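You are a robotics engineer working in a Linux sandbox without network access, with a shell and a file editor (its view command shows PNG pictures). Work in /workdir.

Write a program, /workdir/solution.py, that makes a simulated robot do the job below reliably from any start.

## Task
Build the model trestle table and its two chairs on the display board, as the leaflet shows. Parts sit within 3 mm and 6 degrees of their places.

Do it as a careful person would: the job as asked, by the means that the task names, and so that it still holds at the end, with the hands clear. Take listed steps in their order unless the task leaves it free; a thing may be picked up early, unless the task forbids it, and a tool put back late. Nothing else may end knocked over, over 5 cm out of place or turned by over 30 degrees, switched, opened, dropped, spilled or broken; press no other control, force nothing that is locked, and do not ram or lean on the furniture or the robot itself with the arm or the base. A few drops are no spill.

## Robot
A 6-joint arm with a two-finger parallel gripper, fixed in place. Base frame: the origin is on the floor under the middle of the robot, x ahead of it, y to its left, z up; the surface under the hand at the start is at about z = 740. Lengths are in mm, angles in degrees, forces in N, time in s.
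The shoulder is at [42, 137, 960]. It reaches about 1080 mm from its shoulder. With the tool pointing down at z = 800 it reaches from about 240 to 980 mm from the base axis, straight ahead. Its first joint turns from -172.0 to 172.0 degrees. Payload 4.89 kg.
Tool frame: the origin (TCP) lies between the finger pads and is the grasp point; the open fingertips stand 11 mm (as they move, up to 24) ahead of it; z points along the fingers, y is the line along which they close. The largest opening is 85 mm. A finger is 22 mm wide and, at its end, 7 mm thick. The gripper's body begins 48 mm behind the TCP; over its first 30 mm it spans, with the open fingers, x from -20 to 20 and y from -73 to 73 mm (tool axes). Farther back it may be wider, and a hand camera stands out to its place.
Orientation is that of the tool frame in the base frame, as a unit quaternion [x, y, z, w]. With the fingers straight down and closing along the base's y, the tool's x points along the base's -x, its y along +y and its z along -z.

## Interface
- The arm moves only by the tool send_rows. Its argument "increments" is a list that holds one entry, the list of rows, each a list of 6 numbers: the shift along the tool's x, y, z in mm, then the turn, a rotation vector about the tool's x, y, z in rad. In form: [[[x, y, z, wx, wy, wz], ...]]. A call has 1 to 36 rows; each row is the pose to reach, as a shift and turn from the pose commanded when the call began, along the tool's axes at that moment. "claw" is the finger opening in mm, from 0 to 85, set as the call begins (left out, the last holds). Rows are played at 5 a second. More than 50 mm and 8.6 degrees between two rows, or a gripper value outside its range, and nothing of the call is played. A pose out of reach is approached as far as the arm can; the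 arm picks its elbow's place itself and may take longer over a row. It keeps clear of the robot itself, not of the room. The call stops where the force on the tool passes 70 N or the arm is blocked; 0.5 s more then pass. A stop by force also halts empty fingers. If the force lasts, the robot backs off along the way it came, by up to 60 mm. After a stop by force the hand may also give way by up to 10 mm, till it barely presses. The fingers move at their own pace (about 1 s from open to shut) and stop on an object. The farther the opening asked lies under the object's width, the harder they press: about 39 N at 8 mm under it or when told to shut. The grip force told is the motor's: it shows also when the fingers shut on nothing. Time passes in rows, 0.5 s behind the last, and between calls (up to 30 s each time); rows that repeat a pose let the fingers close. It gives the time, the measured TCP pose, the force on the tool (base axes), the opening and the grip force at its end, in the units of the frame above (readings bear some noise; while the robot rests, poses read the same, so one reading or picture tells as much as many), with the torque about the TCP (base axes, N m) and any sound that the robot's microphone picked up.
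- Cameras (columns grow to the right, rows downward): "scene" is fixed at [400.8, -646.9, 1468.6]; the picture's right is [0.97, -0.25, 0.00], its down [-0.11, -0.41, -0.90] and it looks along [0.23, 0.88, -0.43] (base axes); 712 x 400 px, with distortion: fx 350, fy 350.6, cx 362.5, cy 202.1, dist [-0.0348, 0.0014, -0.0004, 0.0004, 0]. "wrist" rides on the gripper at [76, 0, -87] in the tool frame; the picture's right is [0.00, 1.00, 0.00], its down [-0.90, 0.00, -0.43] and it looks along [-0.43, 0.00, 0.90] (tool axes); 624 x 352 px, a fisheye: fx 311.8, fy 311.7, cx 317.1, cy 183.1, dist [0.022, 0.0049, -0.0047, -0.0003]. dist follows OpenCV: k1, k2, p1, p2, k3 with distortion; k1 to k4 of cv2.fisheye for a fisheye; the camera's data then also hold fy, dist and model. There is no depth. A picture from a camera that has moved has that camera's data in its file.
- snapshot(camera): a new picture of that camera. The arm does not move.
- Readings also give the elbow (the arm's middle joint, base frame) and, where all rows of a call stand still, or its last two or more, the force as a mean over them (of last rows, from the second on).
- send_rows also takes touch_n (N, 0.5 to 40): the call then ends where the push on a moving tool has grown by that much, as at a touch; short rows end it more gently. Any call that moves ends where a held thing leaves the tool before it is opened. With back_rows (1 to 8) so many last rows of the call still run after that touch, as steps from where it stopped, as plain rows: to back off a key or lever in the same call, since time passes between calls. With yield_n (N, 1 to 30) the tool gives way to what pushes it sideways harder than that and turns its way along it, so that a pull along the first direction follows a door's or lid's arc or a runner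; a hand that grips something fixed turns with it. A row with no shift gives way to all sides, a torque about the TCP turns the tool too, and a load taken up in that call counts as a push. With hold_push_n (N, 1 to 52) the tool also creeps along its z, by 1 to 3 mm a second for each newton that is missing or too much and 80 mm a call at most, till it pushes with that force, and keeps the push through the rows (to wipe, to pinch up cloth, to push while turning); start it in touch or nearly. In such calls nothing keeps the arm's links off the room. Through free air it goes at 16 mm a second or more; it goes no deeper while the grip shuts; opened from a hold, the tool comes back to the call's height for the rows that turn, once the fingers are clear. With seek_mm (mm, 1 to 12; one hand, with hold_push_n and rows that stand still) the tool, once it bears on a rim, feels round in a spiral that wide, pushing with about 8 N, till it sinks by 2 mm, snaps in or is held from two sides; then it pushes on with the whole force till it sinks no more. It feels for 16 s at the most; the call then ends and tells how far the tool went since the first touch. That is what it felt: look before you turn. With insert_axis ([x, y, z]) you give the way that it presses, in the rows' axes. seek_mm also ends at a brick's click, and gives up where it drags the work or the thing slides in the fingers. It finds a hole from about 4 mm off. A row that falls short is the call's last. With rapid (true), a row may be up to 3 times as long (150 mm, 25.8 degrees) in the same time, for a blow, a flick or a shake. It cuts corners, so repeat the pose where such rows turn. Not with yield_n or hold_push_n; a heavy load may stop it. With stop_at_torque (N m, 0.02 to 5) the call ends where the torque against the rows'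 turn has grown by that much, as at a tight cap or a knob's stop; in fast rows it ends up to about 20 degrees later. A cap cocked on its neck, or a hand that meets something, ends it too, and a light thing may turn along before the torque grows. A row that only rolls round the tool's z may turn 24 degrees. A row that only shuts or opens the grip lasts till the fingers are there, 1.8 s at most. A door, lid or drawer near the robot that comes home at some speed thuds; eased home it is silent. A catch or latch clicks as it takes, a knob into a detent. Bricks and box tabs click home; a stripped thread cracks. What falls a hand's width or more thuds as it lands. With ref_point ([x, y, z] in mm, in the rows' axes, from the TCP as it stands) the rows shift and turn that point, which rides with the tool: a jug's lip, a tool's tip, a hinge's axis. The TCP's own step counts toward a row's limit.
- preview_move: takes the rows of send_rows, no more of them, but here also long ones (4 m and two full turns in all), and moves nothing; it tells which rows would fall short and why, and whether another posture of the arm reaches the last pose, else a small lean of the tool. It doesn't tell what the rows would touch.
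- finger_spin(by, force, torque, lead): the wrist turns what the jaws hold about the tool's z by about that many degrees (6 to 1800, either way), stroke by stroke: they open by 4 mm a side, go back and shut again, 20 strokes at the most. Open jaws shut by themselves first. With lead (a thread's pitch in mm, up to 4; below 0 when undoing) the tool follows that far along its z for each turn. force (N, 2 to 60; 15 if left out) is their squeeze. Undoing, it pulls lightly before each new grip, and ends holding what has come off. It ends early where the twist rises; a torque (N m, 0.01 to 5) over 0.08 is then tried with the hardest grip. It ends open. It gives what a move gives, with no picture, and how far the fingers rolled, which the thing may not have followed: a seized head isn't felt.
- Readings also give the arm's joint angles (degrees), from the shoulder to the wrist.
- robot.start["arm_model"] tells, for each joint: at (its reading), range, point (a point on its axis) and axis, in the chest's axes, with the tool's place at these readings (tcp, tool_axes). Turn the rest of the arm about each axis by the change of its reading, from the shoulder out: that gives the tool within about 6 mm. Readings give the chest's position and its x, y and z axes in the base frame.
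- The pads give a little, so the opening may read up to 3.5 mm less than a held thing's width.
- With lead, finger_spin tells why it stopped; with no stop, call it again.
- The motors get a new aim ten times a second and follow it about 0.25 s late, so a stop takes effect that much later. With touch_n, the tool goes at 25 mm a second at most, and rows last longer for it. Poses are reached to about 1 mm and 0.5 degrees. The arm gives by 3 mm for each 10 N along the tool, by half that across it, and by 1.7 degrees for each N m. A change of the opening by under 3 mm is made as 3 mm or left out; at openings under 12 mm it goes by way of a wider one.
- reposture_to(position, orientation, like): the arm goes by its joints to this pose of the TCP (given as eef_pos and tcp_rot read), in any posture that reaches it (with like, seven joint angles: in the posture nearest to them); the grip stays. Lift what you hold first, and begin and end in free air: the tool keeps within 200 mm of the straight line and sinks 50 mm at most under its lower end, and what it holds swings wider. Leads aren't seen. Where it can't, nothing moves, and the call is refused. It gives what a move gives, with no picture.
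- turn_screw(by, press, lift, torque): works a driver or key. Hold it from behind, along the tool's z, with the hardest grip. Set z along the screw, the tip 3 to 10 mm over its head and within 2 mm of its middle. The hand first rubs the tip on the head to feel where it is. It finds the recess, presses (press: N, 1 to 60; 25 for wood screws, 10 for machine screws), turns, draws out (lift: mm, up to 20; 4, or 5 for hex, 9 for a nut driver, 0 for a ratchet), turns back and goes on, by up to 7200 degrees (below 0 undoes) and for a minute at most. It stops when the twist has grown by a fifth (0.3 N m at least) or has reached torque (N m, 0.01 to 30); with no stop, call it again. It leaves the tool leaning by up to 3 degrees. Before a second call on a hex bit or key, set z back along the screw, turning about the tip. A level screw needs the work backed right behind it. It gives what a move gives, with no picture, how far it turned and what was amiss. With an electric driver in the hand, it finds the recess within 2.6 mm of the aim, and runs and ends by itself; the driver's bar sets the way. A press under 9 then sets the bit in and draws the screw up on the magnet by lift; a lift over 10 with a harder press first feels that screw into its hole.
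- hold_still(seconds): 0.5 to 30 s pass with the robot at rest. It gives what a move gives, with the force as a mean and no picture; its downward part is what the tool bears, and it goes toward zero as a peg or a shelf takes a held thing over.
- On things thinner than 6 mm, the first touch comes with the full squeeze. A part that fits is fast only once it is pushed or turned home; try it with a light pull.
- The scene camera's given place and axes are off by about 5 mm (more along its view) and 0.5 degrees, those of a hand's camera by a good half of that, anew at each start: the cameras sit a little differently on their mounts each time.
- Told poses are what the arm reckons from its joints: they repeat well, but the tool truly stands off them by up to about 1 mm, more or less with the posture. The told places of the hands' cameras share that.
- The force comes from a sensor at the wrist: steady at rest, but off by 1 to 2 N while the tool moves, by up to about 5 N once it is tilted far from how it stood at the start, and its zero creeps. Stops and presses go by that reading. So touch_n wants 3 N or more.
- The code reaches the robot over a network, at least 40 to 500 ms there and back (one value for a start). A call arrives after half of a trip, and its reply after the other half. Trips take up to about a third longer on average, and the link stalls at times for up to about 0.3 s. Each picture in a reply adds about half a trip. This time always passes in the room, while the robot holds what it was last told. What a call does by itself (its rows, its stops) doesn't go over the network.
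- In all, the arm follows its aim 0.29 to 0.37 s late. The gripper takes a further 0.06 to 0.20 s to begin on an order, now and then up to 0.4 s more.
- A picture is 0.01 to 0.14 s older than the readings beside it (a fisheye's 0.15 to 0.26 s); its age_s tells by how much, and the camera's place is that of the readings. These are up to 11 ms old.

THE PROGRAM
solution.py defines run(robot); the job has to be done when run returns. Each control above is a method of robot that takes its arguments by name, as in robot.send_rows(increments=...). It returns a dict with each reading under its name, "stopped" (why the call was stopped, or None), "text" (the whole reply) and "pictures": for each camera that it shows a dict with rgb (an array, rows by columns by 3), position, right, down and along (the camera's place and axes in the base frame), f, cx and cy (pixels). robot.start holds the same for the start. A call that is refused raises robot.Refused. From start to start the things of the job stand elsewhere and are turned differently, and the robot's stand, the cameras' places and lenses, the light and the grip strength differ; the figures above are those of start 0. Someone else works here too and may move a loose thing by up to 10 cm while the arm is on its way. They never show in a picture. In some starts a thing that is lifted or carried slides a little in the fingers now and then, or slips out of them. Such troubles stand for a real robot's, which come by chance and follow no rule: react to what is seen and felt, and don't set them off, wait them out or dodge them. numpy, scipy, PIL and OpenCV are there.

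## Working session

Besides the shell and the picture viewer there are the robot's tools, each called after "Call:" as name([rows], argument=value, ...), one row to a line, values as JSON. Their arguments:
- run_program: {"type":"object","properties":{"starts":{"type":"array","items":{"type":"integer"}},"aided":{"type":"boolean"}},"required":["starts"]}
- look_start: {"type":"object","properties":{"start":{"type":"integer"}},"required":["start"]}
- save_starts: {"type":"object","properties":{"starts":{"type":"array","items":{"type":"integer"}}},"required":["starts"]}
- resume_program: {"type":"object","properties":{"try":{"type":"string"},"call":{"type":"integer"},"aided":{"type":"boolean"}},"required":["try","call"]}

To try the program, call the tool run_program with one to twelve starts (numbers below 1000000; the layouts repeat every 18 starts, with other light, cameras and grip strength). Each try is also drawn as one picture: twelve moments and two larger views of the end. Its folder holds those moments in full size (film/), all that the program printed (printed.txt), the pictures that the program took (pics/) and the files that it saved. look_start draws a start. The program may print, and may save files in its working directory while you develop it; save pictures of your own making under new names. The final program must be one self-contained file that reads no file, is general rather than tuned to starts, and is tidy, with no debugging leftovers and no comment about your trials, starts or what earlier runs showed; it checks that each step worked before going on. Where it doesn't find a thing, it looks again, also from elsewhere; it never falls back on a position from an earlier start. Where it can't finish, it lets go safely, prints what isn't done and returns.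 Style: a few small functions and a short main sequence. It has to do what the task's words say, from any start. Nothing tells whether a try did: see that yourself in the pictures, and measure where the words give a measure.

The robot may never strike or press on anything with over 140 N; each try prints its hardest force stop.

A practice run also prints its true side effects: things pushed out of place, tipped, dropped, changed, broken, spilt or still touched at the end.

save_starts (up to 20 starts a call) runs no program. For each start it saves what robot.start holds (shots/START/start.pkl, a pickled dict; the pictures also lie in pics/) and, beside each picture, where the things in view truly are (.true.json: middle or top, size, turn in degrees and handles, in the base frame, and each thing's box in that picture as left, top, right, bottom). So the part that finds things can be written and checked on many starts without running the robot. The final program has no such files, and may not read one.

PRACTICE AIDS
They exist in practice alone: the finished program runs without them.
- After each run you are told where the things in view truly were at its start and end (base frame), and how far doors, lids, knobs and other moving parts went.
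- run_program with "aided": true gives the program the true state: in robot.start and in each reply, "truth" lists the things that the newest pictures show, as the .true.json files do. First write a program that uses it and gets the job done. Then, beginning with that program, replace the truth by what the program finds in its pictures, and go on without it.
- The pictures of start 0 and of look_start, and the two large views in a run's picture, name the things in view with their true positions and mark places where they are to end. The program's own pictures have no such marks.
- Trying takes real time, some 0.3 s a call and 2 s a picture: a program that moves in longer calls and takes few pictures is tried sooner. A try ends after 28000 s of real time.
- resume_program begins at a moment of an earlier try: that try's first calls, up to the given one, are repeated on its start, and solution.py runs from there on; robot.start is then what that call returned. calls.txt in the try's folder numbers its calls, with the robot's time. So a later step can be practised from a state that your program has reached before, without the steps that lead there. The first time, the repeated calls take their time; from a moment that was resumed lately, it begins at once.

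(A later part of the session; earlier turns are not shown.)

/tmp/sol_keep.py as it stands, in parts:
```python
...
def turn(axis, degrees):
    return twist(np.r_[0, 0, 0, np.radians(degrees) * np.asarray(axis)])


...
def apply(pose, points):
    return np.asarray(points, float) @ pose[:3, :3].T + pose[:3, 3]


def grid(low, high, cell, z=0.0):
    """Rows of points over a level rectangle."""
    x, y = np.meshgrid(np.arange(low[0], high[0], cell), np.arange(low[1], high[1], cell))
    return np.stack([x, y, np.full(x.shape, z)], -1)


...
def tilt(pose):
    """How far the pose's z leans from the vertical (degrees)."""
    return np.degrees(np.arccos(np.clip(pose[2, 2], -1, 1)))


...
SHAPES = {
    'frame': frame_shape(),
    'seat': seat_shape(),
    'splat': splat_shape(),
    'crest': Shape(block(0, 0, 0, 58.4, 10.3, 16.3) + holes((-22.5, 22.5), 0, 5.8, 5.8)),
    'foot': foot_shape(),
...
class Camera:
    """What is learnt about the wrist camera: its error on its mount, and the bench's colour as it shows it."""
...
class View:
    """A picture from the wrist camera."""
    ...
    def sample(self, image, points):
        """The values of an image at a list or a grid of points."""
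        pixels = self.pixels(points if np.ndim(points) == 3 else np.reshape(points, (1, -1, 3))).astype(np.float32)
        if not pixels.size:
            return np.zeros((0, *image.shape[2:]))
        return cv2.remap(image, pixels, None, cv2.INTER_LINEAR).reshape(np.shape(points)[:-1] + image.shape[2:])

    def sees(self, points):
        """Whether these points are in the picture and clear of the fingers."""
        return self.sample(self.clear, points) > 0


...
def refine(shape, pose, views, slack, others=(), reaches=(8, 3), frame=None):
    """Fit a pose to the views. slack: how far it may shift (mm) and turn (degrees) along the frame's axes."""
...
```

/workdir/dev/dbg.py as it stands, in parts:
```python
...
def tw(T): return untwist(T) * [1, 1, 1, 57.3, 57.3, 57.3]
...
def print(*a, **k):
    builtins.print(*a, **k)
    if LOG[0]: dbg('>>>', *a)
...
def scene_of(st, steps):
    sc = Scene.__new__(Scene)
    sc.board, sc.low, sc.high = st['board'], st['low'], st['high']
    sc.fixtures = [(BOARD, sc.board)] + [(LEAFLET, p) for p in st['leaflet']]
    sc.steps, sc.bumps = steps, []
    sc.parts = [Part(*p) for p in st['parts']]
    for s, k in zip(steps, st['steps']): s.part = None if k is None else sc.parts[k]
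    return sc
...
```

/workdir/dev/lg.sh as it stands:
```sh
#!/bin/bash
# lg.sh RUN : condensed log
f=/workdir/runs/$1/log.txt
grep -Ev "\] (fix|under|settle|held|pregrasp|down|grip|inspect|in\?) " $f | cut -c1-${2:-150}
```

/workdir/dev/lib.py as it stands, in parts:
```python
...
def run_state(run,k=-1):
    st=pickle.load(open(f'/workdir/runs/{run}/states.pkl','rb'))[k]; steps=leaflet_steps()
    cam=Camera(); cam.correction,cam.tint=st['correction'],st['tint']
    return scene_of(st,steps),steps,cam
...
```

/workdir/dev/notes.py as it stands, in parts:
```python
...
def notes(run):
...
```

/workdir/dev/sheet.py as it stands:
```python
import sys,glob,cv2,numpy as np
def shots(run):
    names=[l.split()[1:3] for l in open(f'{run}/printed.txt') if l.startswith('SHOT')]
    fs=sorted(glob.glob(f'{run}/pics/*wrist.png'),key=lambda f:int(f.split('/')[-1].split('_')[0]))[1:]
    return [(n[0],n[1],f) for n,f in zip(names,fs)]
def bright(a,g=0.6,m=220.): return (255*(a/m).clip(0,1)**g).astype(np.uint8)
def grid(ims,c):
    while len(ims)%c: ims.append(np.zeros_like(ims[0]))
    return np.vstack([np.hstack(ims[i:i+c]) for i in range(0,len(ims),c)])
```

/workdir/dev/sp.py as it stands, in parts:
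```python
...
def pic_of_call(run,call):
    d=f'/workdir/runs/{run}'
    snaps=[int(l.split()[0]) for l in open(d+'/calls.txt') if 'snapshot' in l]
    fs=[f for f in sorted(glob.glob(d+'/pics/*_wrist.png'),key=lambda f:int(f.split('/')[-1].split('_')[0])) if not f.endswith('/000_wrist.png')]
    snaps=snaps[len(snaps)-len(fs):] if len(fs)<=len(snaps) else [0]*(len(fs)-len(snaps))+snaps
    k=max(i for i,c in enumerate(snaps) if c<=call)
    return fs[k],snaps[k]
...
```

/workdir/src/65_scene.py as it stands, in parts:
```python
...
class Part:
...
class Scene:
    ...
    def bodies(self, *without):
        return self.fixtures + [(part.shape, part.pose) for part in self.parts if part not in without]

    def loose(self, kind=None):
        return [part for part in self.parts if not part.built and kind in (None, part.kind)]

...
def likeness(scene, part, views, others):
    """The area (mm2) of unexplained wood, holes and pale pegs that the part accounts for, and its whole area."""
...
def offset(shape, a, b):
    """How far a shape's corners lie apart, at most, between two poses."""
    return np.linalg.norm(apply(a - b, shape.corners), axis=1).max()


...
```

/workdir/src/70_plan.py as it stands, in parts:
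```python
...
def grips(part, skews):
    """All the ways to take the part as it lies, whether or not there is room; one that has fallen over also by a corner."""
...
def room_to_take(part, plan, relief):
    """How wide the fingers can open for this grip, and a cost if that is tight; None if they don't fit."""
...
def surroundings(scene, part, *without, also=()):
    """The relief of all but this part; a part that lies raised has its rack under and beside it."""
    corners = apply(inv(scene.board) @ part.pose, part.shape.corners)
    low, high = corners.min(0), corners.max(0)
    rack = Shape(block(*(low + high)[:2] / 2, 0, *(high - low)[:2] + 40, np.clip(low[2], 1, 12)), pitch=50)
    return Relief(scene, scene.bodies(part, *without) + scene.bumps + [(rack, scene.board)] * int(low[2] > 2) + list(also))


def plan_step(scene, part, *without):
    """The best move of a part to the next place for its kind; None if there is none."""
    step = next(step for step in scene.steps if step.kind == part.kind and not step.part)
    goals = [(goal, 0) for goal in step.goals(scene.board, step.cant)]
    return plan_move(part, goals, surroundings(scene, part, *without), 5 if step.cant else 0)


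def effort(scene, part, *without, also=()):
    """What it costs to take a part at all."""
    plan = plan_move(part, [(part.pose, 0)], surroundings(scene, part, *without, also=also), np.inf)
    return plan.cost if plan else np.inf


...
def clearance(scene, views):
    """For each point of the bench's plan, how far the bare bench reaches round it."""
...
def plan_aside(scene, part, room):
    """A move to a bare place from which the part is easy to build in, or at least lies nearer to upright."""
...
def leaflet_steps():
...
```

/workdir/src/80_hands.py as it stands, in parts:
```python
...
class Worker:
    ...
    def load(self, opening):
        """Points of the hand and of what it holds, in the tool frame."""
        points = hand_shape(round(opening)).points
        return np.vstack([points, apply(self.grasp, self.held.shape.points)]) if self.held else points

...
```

```bash
cd /workdir && cat dev/lib.py dev/t21.py dev/sp.py dev/all6.sh
```

```text
import sys,os,json,glob,time,pickle
sys.path.insert(0,'/workdir/dev')
from geo import load
from sheet import shots,bright,grid as tile
for f in sorted(os.path.relpath(q,'/workdir') for q in glob.glob('/workdir/src/*.py')):
    exec(compile(open('/workdir/'+f).read(),f,'exec'))
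exec(open('/workdir/dev/dbg.py').read())
np.set_printoptions(precision=2,suppress=True,linewidth=160)
def draw(view,items,box=None,s=3,flip=True):
    """items: list of (shape,pose,others)"""
    a=bright(view.rgb[:,:,::-1]); es=[]
    for shape,pose,others in items:
        es.append((Edges(view,shape,pose,others,3),pose))
    if box is None:
        P=np.vstack([view.pixels(apply(p,sh.corners)) for sh,p,_ in items]); c=(P.min(0)+P.max(0))/2
        box=(c[0],c[1],200,150)
    elif len(box)==2:
        P=np.vstack([view.pixels(apply(p,sh.corners)) for sh,p,_ in items]); c=(P.min(0)+P.max(0))/2
        box=(c[0],c[1],*box)
    u,v,w,h=box; k=-s if flip else s
    M=np.array([[k,0,s*w/2-k*u],[0,k,s*h/2-k*v]],float)
    a=cv2.warpAffine(a,M,(int(w*s),int(h*s)),flags=cv2.INTER_CUBIC)
    for e,pose in es:
        m,wt=e.match(inv(view.pose)@pose,1.)
        for q,ww,t in zip(e.origin@M[:,:2].T+M[:,2],wt,e.trust):
            cv2.circle(a,(int(q[0]*16),int(q[1]*16)),16,(0,255,0) if ww/t>0.3 else (0,0,255),-1,cv2.LINE_AA,4)
    return a
def run_state(run,k=-1):
    st=pickle.load(open(f'/workdir/runs/{run}/states.pkl','rb'))[k]; steps=leaflet_steps()
    cam=Camera(); cam.correction,cam.tint=st['correction'],st['tint']
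    return scene_of(st,steps),steps,cam
def pic(run,n,cam,opening=85): return View(load(f'/workdir/runs/{run}/pics/{int(n):03d}_wrist.png'),opening,cam)
from lib import *
from sp import pic_of_call
def state_at(run,call):
    d=pickle.load(open(f'/workdir/runs/{run}/notes.pkl','rb'))
    n=[n for n in d['notes'] if n['calls']<=call][-1]
    steps=leaflet_steps(); sc=scene_of(n,steps); cam=Camera(); cam.correction,cam.tint=n['correction'],n['tint']
    return sc,cam,sc.parts[n['held']]
ims=[]
for run,c0 in (('018_start31',155),('018_start29',540)):
    snaps=[int(l.split()[0]) for l in open(f'/workdir/runs/{run}/calls.txt') if 'snapshot' in l]
    calls=[c for c in snaps if c>c0][:10]
    sc,cam,part=state_at(run,c0)
    if run.endswith('29'): sc,_,cam=run_state(run)
    sc.parts=[p for p in sc.parts if p.built]
    views=[View(load(pic_of_call(run,c)[0]),85,cam) for c in calls]
    t=time.time(); complete(sc,views,sc.low,sc.high); print(sc.lacking(),time.time()-t)
    spots=stray_wood(sc,views,sc.low,sc.high); print(len(spots),time.time()-t)
    for centre,sp in islice(heaps(spots),3):
        near=nearest_views(views,centre); p=fallen(sc,near,sp)
        print(centre,len(sp),p.kind,p.middle,tilt(p.pose),p.score,likeness(sc,p,near,sc.bodies()),track(sc,p,near),time.time()-t)
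        ims+=[draw(v,[(p.shape,p.pose,sc.bodies())],(150,100) if p.kind!='plank' else (300,200),2 if p.kind!='plank' else 1) for v in near]
cv2.imwrite('/tmp/o.png',tile(ims,4))
"""sp.py RUN call call ... : show the wrist pictures taken at/after these call numbers (debug numbering)"""
import sys,glob,cv2,json,numpy as np
sys.path.insert(0,'/workdir/dev')
from sheet import grid
def pic_of_call(run,call):
    d=f'/workdir/runs/{run}'
    snaps=[int(l.split()[0]) for l in open(d+'/calls.txt') if 'snapshot' in l]
    fs=[f for f in sorted(glob.glob(d+'/pics/*_wrist.png'),key=lambda f:int(f.split('/')[-1].split('_')[0])) if not f.endswith('/000_wrist.png')]
    snaps=snaps[len(snaps)-len(fs):] if len(fs)<=len(snaps) else [0]*(len(fs)-len(snaps))+snaps
    k=max(i for i,c in enumerate(snaps) if c<=call)
    return fs[k],snaps[k]
if __name__=='__main__':
    ims=[]
    for c in map(int,sys.argv[2:]):
        f,c=pic_of_call(sys.argv[1],c); im=cv2.imread(f)[::-1,::-1]
        im=(255*(im/255.)**0.75).astype(np.uint8).copy(); cv2.putText(im,str(c),(5,20),0,0.6,(255,255,255),2); ims.append(im)
    cv2.imwrite('/tmp/o.png',grid(ims,2 if len(ims) in(2,4) else 3))
cd /workdir/dev; export OMP_NUM_THREADS=1 OPENBLAS_NUM_THREADS=1; (python t6.py 0 1 2 3 4 5 6 7 8 > /tmp/a.txt & python t6.py 9 10 11 12 13 14 15 16 17 > /tmp/b.txt; wait); cat /tmp/a.txt /tmp/b.txt | sed 's/np.float64//g; s/array//g; s/\.0,/,/g' | cut -c1-200 | head -70
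```

```bash
cd /workdir && grep -E "INJECT|>>>|=== step|verify|stray" runs/022_start54/log.txt | head -30 | cut -c1-170; for r in runs/020_* runs/022_*; do awk '/\] plan /{k=$3} /\] held /{ if(k=="seat") {n=split($0,a,"]"); split(a[3],b," "); printf "%s ", b[1]} }' $r/log.txt | cut -c1-80; echo " $r"; done
```

```text
[36] === step 0 cpu 34
[47] INJECT at [625.09 544.5  866.67]
[51] >>> the frame has slipped from the fingers
[75] verify [ 0.23 -0.1   0.11 -0.59  0.02  0.21] 0.6 offset 0.77 home 0.59 0.34
[75] === step 1 cpu 44
[110] >>> the frame was not gripped as planned
[153] INJECT at [765.42 159.63 867.45]
[157] >>> the frame has slipped from the fingers
[221] verify [ 0.17  0.01 -0.23 -0.05  0.09  0.31] 0.6 offset 0.51 home 0.58 0.27
[221] === step 2 cpu 98
[233] INJECT at [550.47 533.66 858.93]
[237] >>> the seat has slipped from the fingers
[610] >>> stopped: the seat could not be fitted
[611] >>> not built in: seat, seat, splat, splat, crest, crest, foot, foot, lower, lower, stretcher, upper, upper, bearer, bearer, plank, plank, plank
0.81 0.82 0.56 0.72 0.82 0.39 
 runs/020_start36
0.73 0.75 0.8 0.7 0.75 0.68 
 runs/020_start38
0.7 0.74 0.77 0.75 0.71 0.73 
 runs/020_start39
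0.67 0.63 0.81 0.62 0.7 0.69 
 runs/020_start40
0.74 0.63 0.7 0.71 0.73 0.74 
 runs/020_start42
0.78 0.71 0.66 0.57 0.68 0.67 
 runs/020_start45
0.51 0.8 0.52 0.63 0.63 0.5 
 runs/020_start46
0.69 0.82 0.53 0.58 0.79 0.79 
 runs/020_start47
0.72 0.78 0.71 0.75 0.8 0.7 
 runs/020_start49
0.73 0.78 0.76 0.75 0.77 0.64 
 runs/020_start50
0.41 0.51 0.56 0.55 0.73 0.59 0.56 
 runs/020_start51
0.54 0.66 0.7 0.69 0.74 0.76 
 runs/020_start52
0.62 0.69 0.71 0.72 0.71 0.76 0.77 0.74 0.73 0.6 0.72 0.7 0.72 0.72 0.74 0.75 0.
 runs/022_start54
0.81 0.74 0.59 0.7 0.8 0.78 
 runs/022_start57
0.75 0.76 0.7 0.73 0.74 0.56 
 runs/022_start59
0.69 0.75 0.73 0.72 0.7 0.03 0.72 0.72 0.08 0.69 0.71 0.06 
 runs/022_start64
0.58 0.7 0.71 0.24 0.43 0.14 
 runs/022_start67
0.79 0.82 0.81 
 runs/022_start69
```

```bash
cd /workdir && awk 'NR>=1' runs/022_start54/log.txt | sed -n '/\[221\]/,/\[290\]/p' | cut -c1-150 | head -40; grep -n snapshot runs/022_start54/calls.txt | awk '{print $1}' | cut -d: -f2 | tr '\n' ' ' | cut -c1-600
```

```text
[221] fix [ 0.05 -0.    0.42  0.   -0.02 -0.02] 0.56
[221] verify [ 0.17  0.01 -0.23 -0.05  0.09  0.31] 0.6 offset 0.51 home 0.58 0.27
[221] === step 2 cpu 98
[226] settle 2.8 2.93 -2.65
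[226] inspect seat [ 0.48 -0.31  0.12 -1.16  1.12  0.02] 0.45 z 0.0 tilt 0.0
[226] plan seat [  0.     0.    27.56 127.29 127.29   0.  ] 43 57.0 2.13 0.0
[229] pregrasp [-0.14 -0.12 -0.02  0.01  0.    0.44] 0.52
[230] down [-0.01 -0.4   0.11  0.22  0.04  0.23] [-0.8  0.7  0.1] None
[231] grip 43 43.2 22.4 [-0.7  1.1  0.4]
[233] INJECT at [550.47 533.66 858.93]
[235] set down [197.09 466.38 -84.75   0.07   0.2  -21.99] dropped lost
[237] >>> the seat has slipped from the fingers
[240] fix [ 0.09  0.04 -0.15  0.   -0.   -0.  ] 0.58
[242] fix [ 0.02  0.35  0.02 -0.01  0.    0.01] 0.6
[246] settle 4.22 5.11 -3.94
[246] inspect seat [ 4.02 -4.23  0.17 -5.36 -3.87 -1.93] 0.61 z -0.0 tilt 0.0
[246] plan seat [  0.     0.    28.61   0.   180.01   0.  ] 35 49.0 1.97 0.0
[249] pregrasp [ 0.88  0.23 -0.02 -0.    0.01  0.64] 0.48
[250] down [ 0.12 -0.56  0.24 -0.04  0.1   0.22] [-0.7  1.2  0.6] None
[251] grip 35 35.1 22.4 [-0.5  0.9  0.9]
[254] fix [ 0.09 -0.21 -0.22  0.    0.01 -0.  ] 0.61
[254] held [ 0.19  0.35  0.01 -0.11  0.14  0.03] 0.62 loose [-0.52  1.46 -1.51] 0.62
[254] under frame [-0.1   0.42 -0.   -0.01 -0.   -0.23] 0.57 tilt 0.01
[256] fix [ 0.21 -0.14 -0.1  -0.01  0.01  0.01] 0.61
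[256] held [-0.05 -0.   -0.01 -0.15 -0.41  0.02] 0.69 loose [ 0.01  0.27 -0.9 ] 0.68
[256] under frame [-0.03  0.15  0.   -0.01 -0.   -0.07] 0.56 tilt 0.02
[257] insert err [ -0.31   0.34 -14.7   -0.16  -0.36  -0.09] [-0.3  0.7  0.9] [-0.06, -0.05, 0.01] row 4: the force on the tool  None
[259] fix [ 0.15  0.01  0.04 -0.01  0.01  0.01] 0.61
[259] held [ 0.12  0.02 -0.01 -0.13 -0.28  0.05] 0.71 loose [-0.54  1.42 -2.36] 0.69
[259] under frame [-0.02 -0.01 -0.   -0.   -0.   -0.01] 0.57 tilt 0.03
[260] insert err [  0.28   0.99 -14.5   -0.26  -0.27   0.41] [-1.1  0.2  2.8] [-0.14, -0.15, -0.01] row 3: the force on the tool  None
[262] fix [ 0.05 -0.29 -0.05  0.01  0.01  0.04] 0.62
[262] held [ 0.13 -0.03 -0.   -0.08 -0.19  0.03] 0.72 loose [-0.52  1.42 -2.41] 0.69
[262] under frame [-0.08  0.01 -0.   -0.01 -0.    0.  ] 0.58 tilt 0.03
[263] insert err [ -0.83   0.93 -14.67  -0.04  -0.08   0.  ] [-0.7  0.7  2. ] [-0.14, -0.19, -0.01] row 3: the force on the tool  None
[265] fix [ 0.19 -0.14 -0.09 -0.01  0.02  0.02] 0.61
[265] held [ 0.03 -0.   -0.   -0.04 -0.1   0.  ] 0.71 loose [-0.55  1.39 -2.4 ] 0.69
[265] under frame [ 0.09  0.03 -0.   -0.    0.   -0.03] 0.58 tilt 0.03
[266] insert err [  2.01   0.27 -14.36  -0.1   -0.18  -0.04] [-0.3  0.4  1.9] [-0.1, -0.14, -0.01] row 4: the force on the tool  None
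[268] fix [ 0.29 -0.32  0.03 -0.01  0.01  0.02] 0.62
2 4 6 8 10 12 14 16 18 20 22 24 26 28 30 32 34 36 38 40 43 54 56 58 60 63 68 70 72 75 78 80 83 85 87 89 91 93 95 97 99 101 103 105 108 115 117 119 121 124 126 128 130 132 134 136 138 140 142 144 146 149 160 162 164 166 169 171 173 175 177 179 181 183 185 187 189 191 194 204 206 209 214 216 218 221 224 226 229 240 242 244 246 249 254 256 259 262 265 268 271 274 277 285 287 290 295 297 300 303 306 309 312 315 318 326 328 331 336 338 341 344 347 350 353 356 359 367 369 372 377 379 382 385 388 391 394 397 400 408 410 413 418 420 423 426 429 432 435 438 441 449 451 454 459 461 464 467 470 473 476 4
```

```bash
cd /workdir && python dev/sp.py 022_start54 240 242 224 226
```

```text
(no output)
```

View /tmp/o.png

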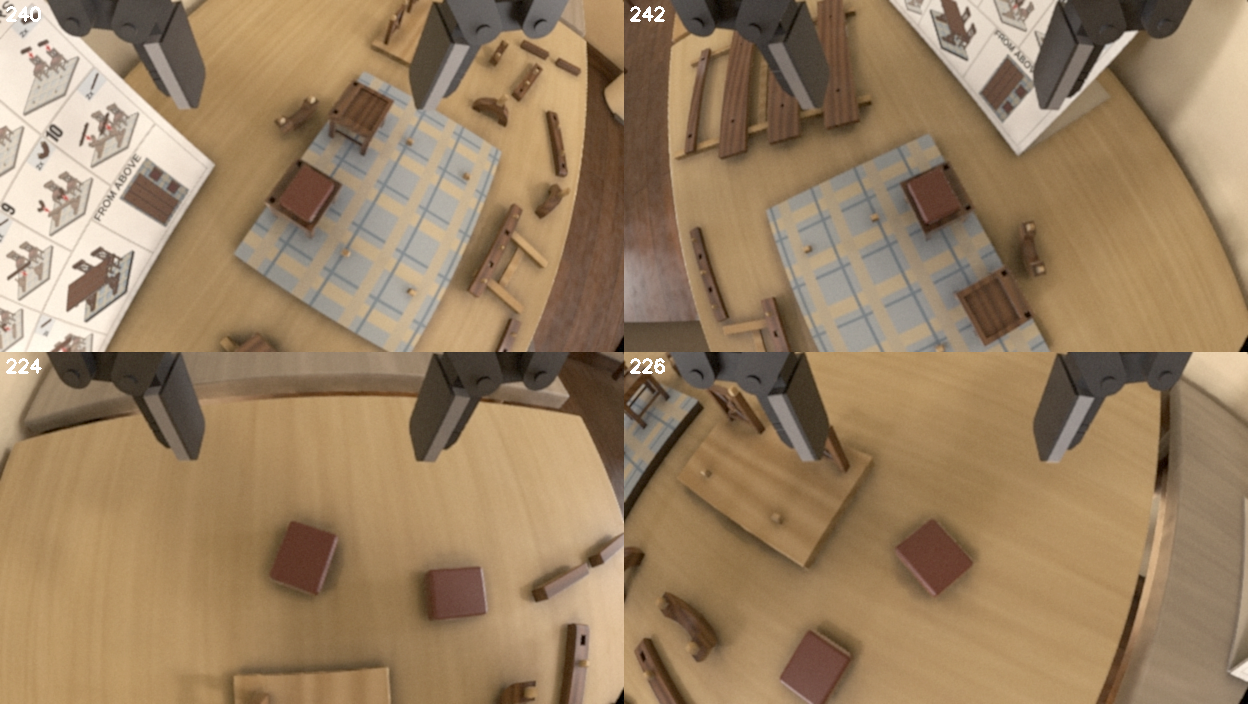

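```bash
cd /workdir && for r in runs/01[5-9]_* runs/02[01]_*; do [ -f $r/log.txt ] && grep -H -B3 -E "slipped|not gripped as" $r/log.txt | grep -vE "\] (fix|under)" | cut -c6-170; done | head -70
```

```text
018_start29/log.txt-[497] insert err [-0.05  0.13 -9.94  0.14 -0.12  0.19] [-0.2  1.   0.3] [-0.12, 0.0, 0.03] stopped in row 4:  None
018_start29/log.txt-[499] set down [ 324.13  -67.2  -105.73    0.35   -0.36  168.53]  lost
018_start29/log.txt:[501] >>> the plank has slipped from the fingers

018_start29/log.txt-[511] pregrasp [-0.94 -0.1  -0.02  0.    0.03  0.03] 0.65
018_start29/log.txt-[512] down [-0.25  0.07 -0.59 -0.05 -0.13 -0.14] [0.2 0.9 0.1] None
018_start29/log.txt-[513] grip 44.4 34.6 0.0 [0.1 1.5 5.1]
018_start29/log.txt:[513] >>> the plank was not gripped as planned
018_start31/log.txt-[146] down [-0.49 -0.47  0.5   0.25 -0.02  0.21] [-0.2  0.9  0.9] None
018_start31/log.txt-[147] grip 51.8 52.1 24.9 [-0.2  0.9  1.2]
018_start31/log.txt-[149] set down [  -4.54  145.37 -100.32    0.06    0.17   -2.37] stopped in row 8: the held thing left the tool; the commande lost
018_start31/log.txt:[151] >>> the splat has slipped from the fingers
020_start36/log.txt-[178] down [ 0.07 -0.32 -0.36 -0.08  0.13 -0.24] [-0.1 -0.7 -0.5] None
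020_start36/log.txt-[179] grip 58.4 58.8 22.5 [-0.2 -0.8 -0.3]
020_start36/log.txt-[181] set down [ 80.36  88.24 -85.26   0.3   -0.48 -15.29] stopped in row 8: the held thing left the tool; the commande lost
020_start36/log.txt:[183] >>> the crest has slipped from the fingers

020_start36/log.txt-[276] down [ 0.01  0.48 -0.35  0.32 -0.06  0.29] [ 0.3 -1.  -0.4] None
020_start36/log.txt-[277] grip 58.4 58.8 23.2 [ 0.4 -0.9 -0.3]
020_start36/log.txt-[279] set down [  19.48   -0.32 -111.81    0.23   -0.07    0.28] stopped in row 4: the held thing left the tool; the commande lost
020_start36/log.txt:[281] >>> the crest has slipped from the fingers
020_start38/log.txt-[260] down [ 0.04 -0.12 -0.01 -0.   -0.26  0.11] [0.6 0.5 0.7] None
020_start38/log.txt-[261] grip 58.4 58.8 20.8 [0.2 0.7 0.8]
020_start38/log.txt-[263] set down [  51.73   20.19 -106.23    0.02    0.36  -12.62] stopped in row 6: the held thing left the tool; the commande lost
020_start38/log.txt:[265] >>> the crest has slipped from the fingers
020_start40/log.txt-[247] pregrasp [-0.2  0.1 -0.  -0.   0.   0.1] 0.69
020_start40/log.txt-[248] down [ 0.21 -0.56  0.31  0.   -0.    0.16] [ 0.6 -0.2 -0.1] None
020_start40/log.txt-[249] grip 58.4 58.8 30.2 [ 0.5 -0.5  0.4]
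020_start40/log.txt:[250] >>> the crest was not gripped as planned
020_start52/log.txt-[496] down [-0.13 -0.9   0.62  0.2   0.17  0.18] [-0.3  0.6  0.5] None
020_start52/log.txt-[497] grip 44.4 44.4 18.3 [-0.1  0.6  0.5]
020_start52/log.txt-[499] set down [ 163.51   48.62 -138.63   -0.72   -0.29   81.46] stopped in row 16: the held thing left the tool; the command lost
020_start52/log.txt:[501] >>> the plank has slipped from the fingers
```

```bash
cd /workdir/dev && cat > t26.py <<'E'
from lib import *
from sp import pic_of_call
import lib
def state_at(run,call):
    d=pickle.load(open(f'/workdir/runs/{run}/notes.pkl','rb'))
    n=[n for n in d['notes'] if n['calls']<=call][-1]
    steps=leaflet_steps(); sc=scene_of(n,steps); cam=Camera(); cam.correction,cam.tint=n['correction'],n['tint']
    return sc,cam,sc.parts[n['held']]
if __name__=='__main__':
  run='022_start54'
  sc,cam,part=state_at(run,233)
  views=[View(load(pic_of_call(run,c)[0]),85,cam) for c in (240,242)]
  for st in sc.steps[2:4]:
    goal=st.goal(sc.board); others=sc.bodies(part)
    pose,q=refine(part.shape,goal,views,np.array([.7,.7,.7,1,1,1])*2,others,(6,3))
    print(tw(inv(goal)@pose),q,likeness(sc,Part('seat',pose),views,others))
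    for v in views:
        h=v.sample(v.hues-cam.tint,apply(goal,grid((-15,-12),(15,12),3,13.8))).reshape(-1,2); print(np.median(h,0),h.std(0))
E
python t26.py
```

```text
[ 0.01  0.08 -0.01 -0.01  0.    0.01] 0.060738224272883716 [ 304.   1519.98]
[0.3  0.12] [0.01 0.01]
[0.28 0.12] [0.01 0.02]
[ 0.05 -0.12  0.    0.    0.    0.07] 0.07199272294481412 [ 278.15 1483.72]
[ 0.18 -0.03] [0.02 0.03]
[0.15 0.01] [0.02 0.02]
```

```bash
cd /workdir && for r in runs/020_* runs/022_start57 runs/022_start67; do echo -n "$r first: "; awk '/\] plan /{k=$3} /=== step/{s=$4} /\] verify /{ if(k=="seat" && s<20) {n=split($0,a,"]"); split(a[3],b," "); printf "%s/%s ", b[1], b[3]} }' $r/log.txt | tr '\n' ' '; echo -n " review: "; awk '/=== step/{s=$4} /\] verify /{ if(s==20) {n=split($0,a,"]"); split(a[3],b," "); printf "%s/%s ", b[1], b[3]} }' $r/log.txt; echo; done
```

```text
runs/020_start36 first: 0.62/0.42 0.62/0.52  review: 
runs/020_start38 first: 0.5/0.84 0.71/0.76  review: 0.62/1.52 0.74/0.86 0.6/1.05 0.54/0.56 0.8/1.88 0.77/1.14 0.86/2.18 
runs/020_start39 first: 0.6/0.88 0.65/0.81  review: 0.75/1.01 0.74/1.89 0.6/0.7 0.65/0.58 0.84/2.84 0.79/2.6 0.89/2.57 
runs/020_start40 first: 0.62/1.93 0.55/0.27  review: 
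runs/020_start42 first: 0.52/0.56 0.42/1.09  review: 0.66/0.87 0.71/0.84 0.66/1.25 0.59/0.39 0.78/1.45 0.7/2.02 0.81/2.84 
runs/020_start45 first: 0.57/0.53 0.58/0.44  review: 0.72/0.66 0.76/0.67 0.64/0.57 0.61/0.67 0.82/2.33 0.81/1.53 0.87/1.95 
runs/020_start46 first: 0.55/1.76 0.34/0.11  review: 0.74/0.71 0.66/1.45 0.51/0.65 0.58/0.73 0.72/2.77 0.72/2.7 0.81/2.87 
runs/020_start47 first: 0.71/0.9 0.55/0.25  review: 0.65/1.29 0.68/1.92 0.6/1.12 0.57/0.64 0.8/1.62 0.79/1.15 0.86/1.22 
runs/020_start49 first: 0.6/0.4 0.65/0.22  review: 0.74/0.52 0.69/0.94 0.64/0.67 0.67/1.42 0.83/2.27 0.83/2.02 0.88/2.62 
runs/020_start50 first: 0.71/0.65 0.62/0.6  review: 0.78/0.23 0.77/0.44 0.64/0.69 0.58/0.49 0.83/2.37 0.8/2.44 0.84/2.2 
runs/020_start51 first: 0.66/0.44 0.59/0.41  review: 0.67/0.88 0.73/0.37 0.55/0.8 0.52/0.44 0.74/1.54 0.75/1.26 0.84/2.16 
runs/020_start52 first: 0.57/0.76 0.57/0.92  review: 0.74/1.0 0.74/1.68 0.62/0.65 0.67/0.99 0.8/0.84 0.82/2.05 0.88/0.9 
runs/022_start57 first: 0.59/0.87 0.72/1.07  review: 0.72/0.73 0.71/1.52 0.59/0.75 0.62/0.58 0.8/1.08 0.83/1.48 0.86/1.78 
runs/022_start67 first: 0.55/2.15 0.71/0.93  review: 0.69/0.18 0.67/0.43 0.52/0.55 0.55/0.56 0.81/2.15 0.79/1.6 0.84/1.73 
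```

```bash
cd /workdir/dev && cat > t27.py <<'E'
from t26 import *
import glob
for d in sorted(glob.glob('/workdir/runs/020_*')+glob.glob('/workdir/runs/022_*')+glob.glob('/workdir/runs/018_*')):
    run=d.split('/')[-1]
    try: sts=pickle.load(open(d+'/states.pkl','rb'))
    except Exception: continue
    if len(sts)<6: continue
    st=sts[4]; steps=leaflet_steps(); sc=scene_of(st,steps); cam=Camera(); cam.correction,cam.tint=st['correction'],st['tint']
    v=View(load(pic_of_call(run,st['calls'])[0]),50,cam)
    out=[]
    for s in steps[2:4]:
        pts=apply(s.part.pose,grid((-15,-12),(15,12),3,13.8)); ok=v.sees(pts)
        if ok.sum()>10:
            out.append(np.median(v.sample(v.hues-cam.tint,pts)[ok],0)); out.append(np.median(v.sample(v.grey,pts)[ok]))
        pts=apply(s.on[0].part.pose,grid((-15,17),(15,25),2,57)); ok=v.sees(pts)
        if ok.sum()>10:
            out.append(np.median(v.sample(v.hues-cam.tint,pts)[ok],0)); out.append(np.median(v.sample(v.grey,pts)[ok]))
    print(run,cam.tint,*[o if np.ndim(o) else round(o) for o in out])
E
python t27.py
```

```text
018_start19 [ 0.24 -0.45] [0.13 0.03] 53 [0.37 0.14] 68 [0.12 0.03] 47
018_start22 [ 0.28 -0.42] [0.15 0.26] 80 [0.16 0.25] 80 [0.2  0.16] 62 [0.19 0.15] 62
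018_start23 [ 0.26 -0.47] [0.2  0.19] 55 [0.13 0.18] 56 [0.22 0.14] 52 [0.17 0.13] 52
018_start25 [ 0.28 -0.49] [0.36 0.08] 49 [ 0.12 -0.02] 38
018_start26 [ 0.28 -0.43] [0.24 0.14] 61 [0.07 0.1 ] 56 [0.3  0.11] 55 [0.09 0.06] 52
018_start27 [ 0.27 -0.43] [0.42 0.1 ] 43 [0.29 0.1 ] 50 [ 0.1  -0.04] 42
018_start29 [ 0.3  -0.47] [0.29 0.15] 66 [0.08 0.07] 55 [0.33 0.13] 59 [0.12 0.03] 50
018_start30 [ 0.3  -0.45] [0.26 0.11] 45 [0.09 0.06] 38 [0.29 0.08] 41 [0.1  0.05] 37
018_start31 [ 0.23 -0.41] [0.32 0.15] 52 [0.1  0.05] 43
018_start32 [ 0.32 -0.46] [0.08 0.05] 49 [0.33 0.12] 57 [0.1  0.01] 48
018_start34 [ 0.26 -0.44] [0.35 0.08] 36 [ 0.19 -0.07] 25
018_start35 [ 0.28 -0.48] [0.35 0.12] 56 [0.1  0.05] 43
020_start36 [ 0.28 -0.42] [0.38 0.1 ] 46 [ 0.17 -0.01] 32
020_start38 [ 0.26 -0.39] [0.38 0.13] 62 [0.13 0.05] 39
020_start39 [ 0.28 -0.46] [0.35 0.07] 35 [ 0.13 -0.  ] 26
020_start40 [ 0.26 -0.45] [0.19 0.23] 58 [0.19 0.23] 57 [0.21 0.14] 48 [0.2  0.13] 48
020_start42 [ 0.26 -0.45] [0.34 0.09] 49 [0.11 0.04] 41
020_start45 [ 0.3  -0.43] [0.31 0.09] 46 [ 0.13 -0.07] 36
020_start46 [ 0.33 -0.46] [0.22 0.16] 59 [0.21 0.16] 60 [0.22 0.13] 55 [0.21 0.12] 55
020_start47 [ 0.21 -0.41] [0.33 0.08] 51 [0.11 0.02] 38
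020_start49 [ 0.25 -0.4 ] [0.36 0.09] 39 [ 0.15 -0.02] 28
020_start50 [ 0.21 -0.36] [0.22 0.17] 56 [0.05 0.13] 52 [0.25 0.16] 53 [0.07 0.13] 50
020_start51 [ 0.25 -0.4 ] [0.31 0.15] 44 [0.09 0.08] 31
020_start52 [ 0.27 -0.46] [0.34 0.12] 48 [0.12 0.02] 38
022_start57 [ 0.27 -0.42] [0.34 0.11] 40 [0.11 0.04] 28
022_start59 [ 0.26 -0.42] [0.19 0.18] 66 [0.1  0.16] 66 [0.23 0.13] 61 [0.18 0.11] 61
022_start67 [ 0.29 -0.46] [0.35 0.06] 32 [ 0.15 -0.03] 26
```

```bash
cd /workdir/dev && cat > t28.py <<'E'
from t26 import *
import glob
for d in sorted(glob.glob('/workdir/runs/020_*')+glob.glob('/workdir/runs/022_*')):
    run=d.split('/')[-1]
    try: sts=pickle.load(open(d+'/states.pkl','rb'))
    except Exception: continue
    if len(sts)<6: continue
    out=[]
    for k in (1,2):
        st=sts[k]; steps=leaflet_steps(); sc=scene_of(st,steps); cam=Camera(); cam.correction,cam.tint=st['correction'],st['tint']
        v=View(load(pic_of_call(run,st['calls'])[0]),62,cam)
        goal=steps[k+1].goal(sc.board)
        pose,q=refine(SHAPES['seat'],goal,[v],np.array([.7,.7,.7,1,1,1])*2,sc.bodies(),(6,3))
        out+=[round(q,2),round(offset(SHAPES['seat'],pose,goal),1),round(np.linalg.norm(v.eye-goal[:3,3]))]
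    print(run,*out)
E
python t28.py
```

```text
020_start36 0.37 0.5 164 0.32 0.6 164
020_start38 0.4 0.5 152 0.38 1.1 142
020_start39 0.41 0.8 152 0.27 0.8 150
020_start40 0.41 0.5 164 0.18 0.5 155
020_start42 0.37 0.4 165 0.22 1.0 166
020_start45 0.37 0.7 154 0.68 0.6 157
020_start46 0.3 1.0 155 0.34 0.7 157
020_start47 0.25 0.9 157 0.6 1.0 160
020_start49 0.21 0.8 156 0.39 1.0 160
020_start50 0.33 0.6 161 0.69 0.5 163
020_start51 0.38 0.9 155 0.23 0.7 155
020_start52 0.34 0.7 149 0.48 0.5 155
022_start57 0.39 0.5 162 0.35 0.5 163
022_start59 0.36 0.8 162 0.59 3.7 154
022_start67 0.25 0.9 159 0.18 0.6 151
```

```bash
cd /workdir && bash dev/lg.sh 022_start69 160 | sed -n '/INJECT/,$p' | tail -32; echo; bash dev/lg.sh 022_start59 160 | tail -32
```

```text
[87] INJECT at [411.39 331.33 828.75]
[89] set down [ -2.52  37.94 -63.61  -0.34  -0.11   3.63] dropped lost
[91] >>> the seat has slipped from the fingers
[100] stray [409.94 322.38 761.85] 828 seat [409.27 324.55 755.91] 90.74 0.65 True
[104] plan seat [  0.     0.    28.61 180.01  -0.     0.  ] 35 49.0 2.03 0.0
[115] insert err [-0.61  0.21 -0.45  0.23 -0.25 -0.27] [0.1 1.  1.6] [-0.12, 0.02, 0.01] row 10: the force on the tool None
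[119] verify [-0.37  0.15  0.14  0.03 -0.36 -0.24] 0.66 offset 0.58 home 0.45 0.08
[119] === step 3 cpu 52
[153] aside bearer [  0.     0.    26.32   0.   180.01   0.  ] 29.9 4.54 to [ 480.   -110.      0.02] 0.1
[161] set down [ 0.03  0.38 -0.19  0.21 -0.06  0.15] stopped in row 13: the force on the tool changed by as much  
[197] aside bearer [  0.     0.    26.32   0.   180.01   0.  ] 29.9 4.96 to [ 210.   -110.      0.02] 0.1
[205] set down [-0.64 -0.05 -0.22 -0.04 -0.07 -0.3 ] stopped in row 13: the force on the tool changed by as much  
[241] aside foot [  0.     0.    25.38   0.   180.01   0.  ] 31.4 3.83 to [-510.   -170.      0.02] 0.1
[248] INJECT at [180.04 543.76 813.48]
[250] set down [ 65.82 -96.98 -49.63   0.28  -0.22  19.03] dropped lost
[252] >>> the foot has slipped from the fingers
[261] stray [169.4  554.61 758.05] 1314 foot [171.3  554.87 764.26] 18.17 0.4 True
[290] >>> no way was found to move the seat aside
[319] >>> no way was found to move the seat aside
[348] >>> no way was found to move the seat aside
[377] >>> no way was found to move the seat aside
[406] >>> no way was found to move the seat aside
[435] >>> no way was found to move the seat aside
[464] >>> no way was found to move the seat aside
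[464] >>> stopped: the seat could not be fitted
[465] >>> not built in: seat, splat, splat, crest, crest, foot, foot, lower, lower, stretcher, upper, upper, bearer, bearer, plank, plank, plank

[123] plan splat [   0.      0.     51.03  127.29 -127.29    0.  ] 51.8 65.8 1.5 0.0
[130] INJECT at [682.66 504.71 891.64]
[132] set down [ -6.43 284.08 -96.08   0.13   0.04   0.21] dropped lost
[134] >>> the splat has slipped from the fingers
[143] plan splat [   0.      0.     53.03  127.29 -127.29    0.  ] 51.8 59.8 3.17 0.0
[147] >>> the fingers met something beside the splat
[178] aside splat [   0.     -8.99   67.7  -116.41  116.41   20.53] 73.33 32.32 to [240. -50.   0.] 0.08
[186] set down [-0.97  0.09 -1.21 -0.21 -0.27 -0.15] stopped in row 13: the force on the tool changed by as much  
[193] plan splat [   0.      0.     53.03  127.29 -127.29    0.  ] 51.8 65.8 1.47 0.0
[197] >>> the fingers met something beside the splat
[203] >>> the splat is not where it was seen
[211] plan splat [   0.      0.     53.03  127.29 -127.29    0.  ] 51.8 65.8 1.47 0.0
[216] >>> the splat was not gripped as planned
[227] stray [695.93 494.62 756.89] 873 splat [699.06 489.28 770.72] 105.69 0.55 True
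[256] aside splat [  0.   -17.83  43.   -69.29 -69.29 -69.29] 65.8 14.06 to [448.15 -66.25   3.33] 89.96
[264] set down [-0.18  0.03 -1.01 -0.    0.12  0.03] stopped in row 13: the force on the tool changed by as much  
[271] plan splat [  0.   -19.44  59.31 -97.53  97.53  45.48] 51.8 65.8 9.66 0.0
[282] insert err [ 0.23 -0.23 -0.44 -0.06 -0.29 -0.44] [ 0.6 -0.3 -0.6] [0.12, -0.09, 0.1] row 13: the force on the tool None
[286] verify [0.19 0.14 0.41 0.31 0.05 0.42] 0.56 offset 0.64 home 0.53 0.18
[286] === step 5 cpu 89
[316] >>> no way was found to move the splat aside
[345] >>> no way was found to move the splat aside
[374] >>> no way was found to move the splat aside
[403] >>> no way was found to move the splat aside
[432] >>> no way was found to move the splat aside
[461] >>> no way was found to move the splat aside
[490] >>> no way was found to move the splat aside
[519] >>> no way was found to move the splat aside
[548] >>> no way was found to move the splat aside
[577] >>> no way was found to move the splat aside
[577] >>> stopped: the splat could not be fitted
[578] >>> not built in: splat, crest, crest, foot, foot, lower, lower, stretcher, upper, upper, bearer, bearer, plank, plank, plank
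```

```bash
cd /workdir && python dev/sp.py 022_start69 98 100 && cp /tmp/o.png /tmp/o1.png && python dev/sp.py 022_start59 314 316 && python -c "
import cv2,numpy as np
cv2.imwrite('/tmp/o.png',np.vstack([cv2.imread('/tmp/o1.png'),cv2.imread('/tmp/o.png')]))"; sed -n '/\[286\] ===/,/\[316\]/p' runs/022_start59/log.txt | cut -c1-150
```

```text
[286] === step 5 cpu 89
[291] settle 58.69 105.27 -1.73
[291] inspect splat [-0.22 -0.12  0.15  0.18  0.42  0.19] 0.58 z 39.25 tilt 105.27
[316] settle 58.99 105.39 -1.52
```

View /tmp/o.png

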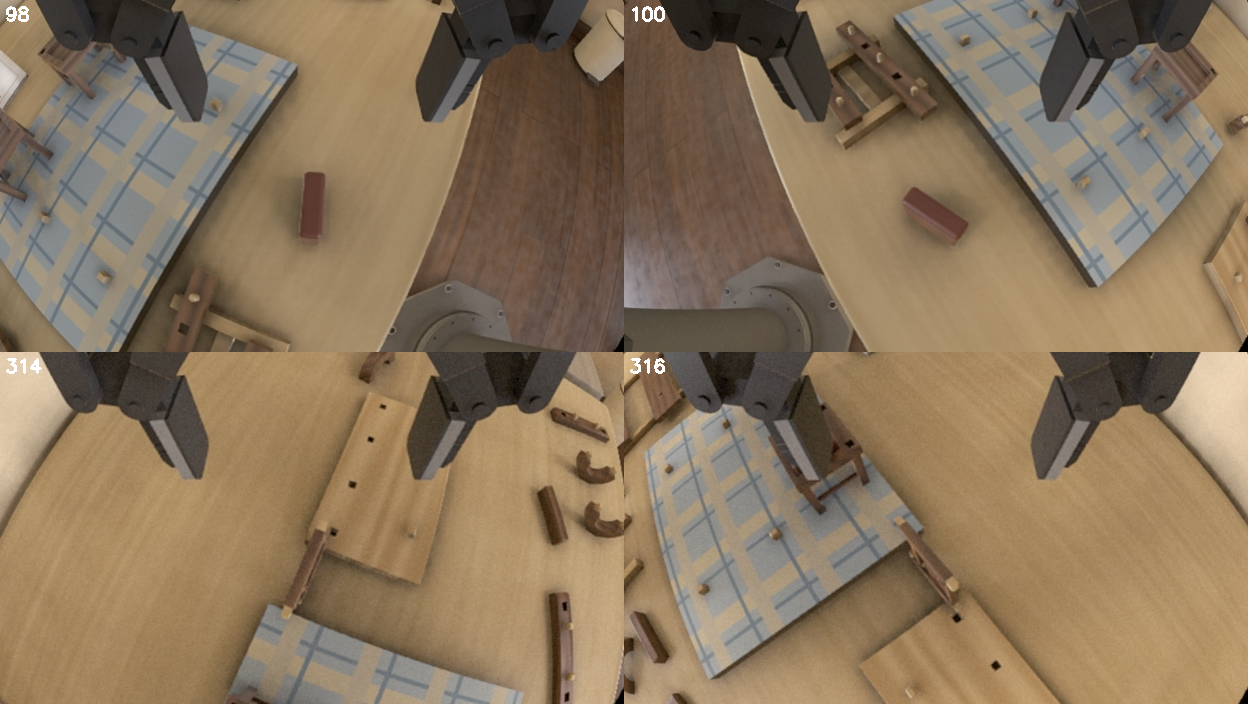

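```bash
cd /workdir/dev && cat > t29.py <<'E'
from t26 import *
import lib; lib.dbg=lambda *a:0
def desc(p,pl):
    if not pl: return None
    a,b=[round(tilt(q@turn(X,180))) for q in (p.pose@pl.approach,pl.goal@pl.grip)]
    return f'c{pl.cost:.1f} w{pl.width:.0f} lean{a}/{b} s{pl.short:.1f} goal tilt {tilt(pl.goal):.0f}'
def snaps(run,a,b): return [c for c in [int(l.split()[0]) for l in open(f'/workdir/runs/{run}/calls.txt') if 'snapshot' in l] if a<c<=b]
if __name__=='__main__':
  for run,k,kind,a in (('022_start69',3,'seat',124),('022_start59',5,'splat',291)):
    sc,steps,cam=run_state(run,k)
    views=[View(load(pic_of_call(run,c)[0]),85,cam) for c in snaps(run,a,a+30)[:10]]
    room=clearance(sc,views)
    p=sc.loose(kind)[0]
    print(p.pose, p.middle)
    rel=surroundings(sc,p)
    gs=list(grips(p,(0,))); print(len(gs), sum(bool(room_to_take(p,g,rel)) for g in gs[::5]))
    print('effort',effort(sc,p),'step',desc(p,plan_step(sc,p)),'aside',desc(p,plan_aside(sc,p,room)))
E
python t29.py
```

```text
[[  0.93   0.    -0.37 411.82]
 [ -0.37  -0.01  -0.93 330.96]
 [ -0.01   1.    -0.01 756.  ]
 [  0.     0.     0.     1.  ]] [409.27 324.55 755.91]
2076 281
effort 1.2369256651869427 step None aside None
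[[ -0.2    0.72  -0.67 720.74]
 [  0.18   0.7    0.69 466.72]
 [  0.96   0.02  -0.27 779.51]
 [  0.     0.     0.     1.  ]] [699.06 489.28 770.72]
0 0
effort inf step None aside None
```

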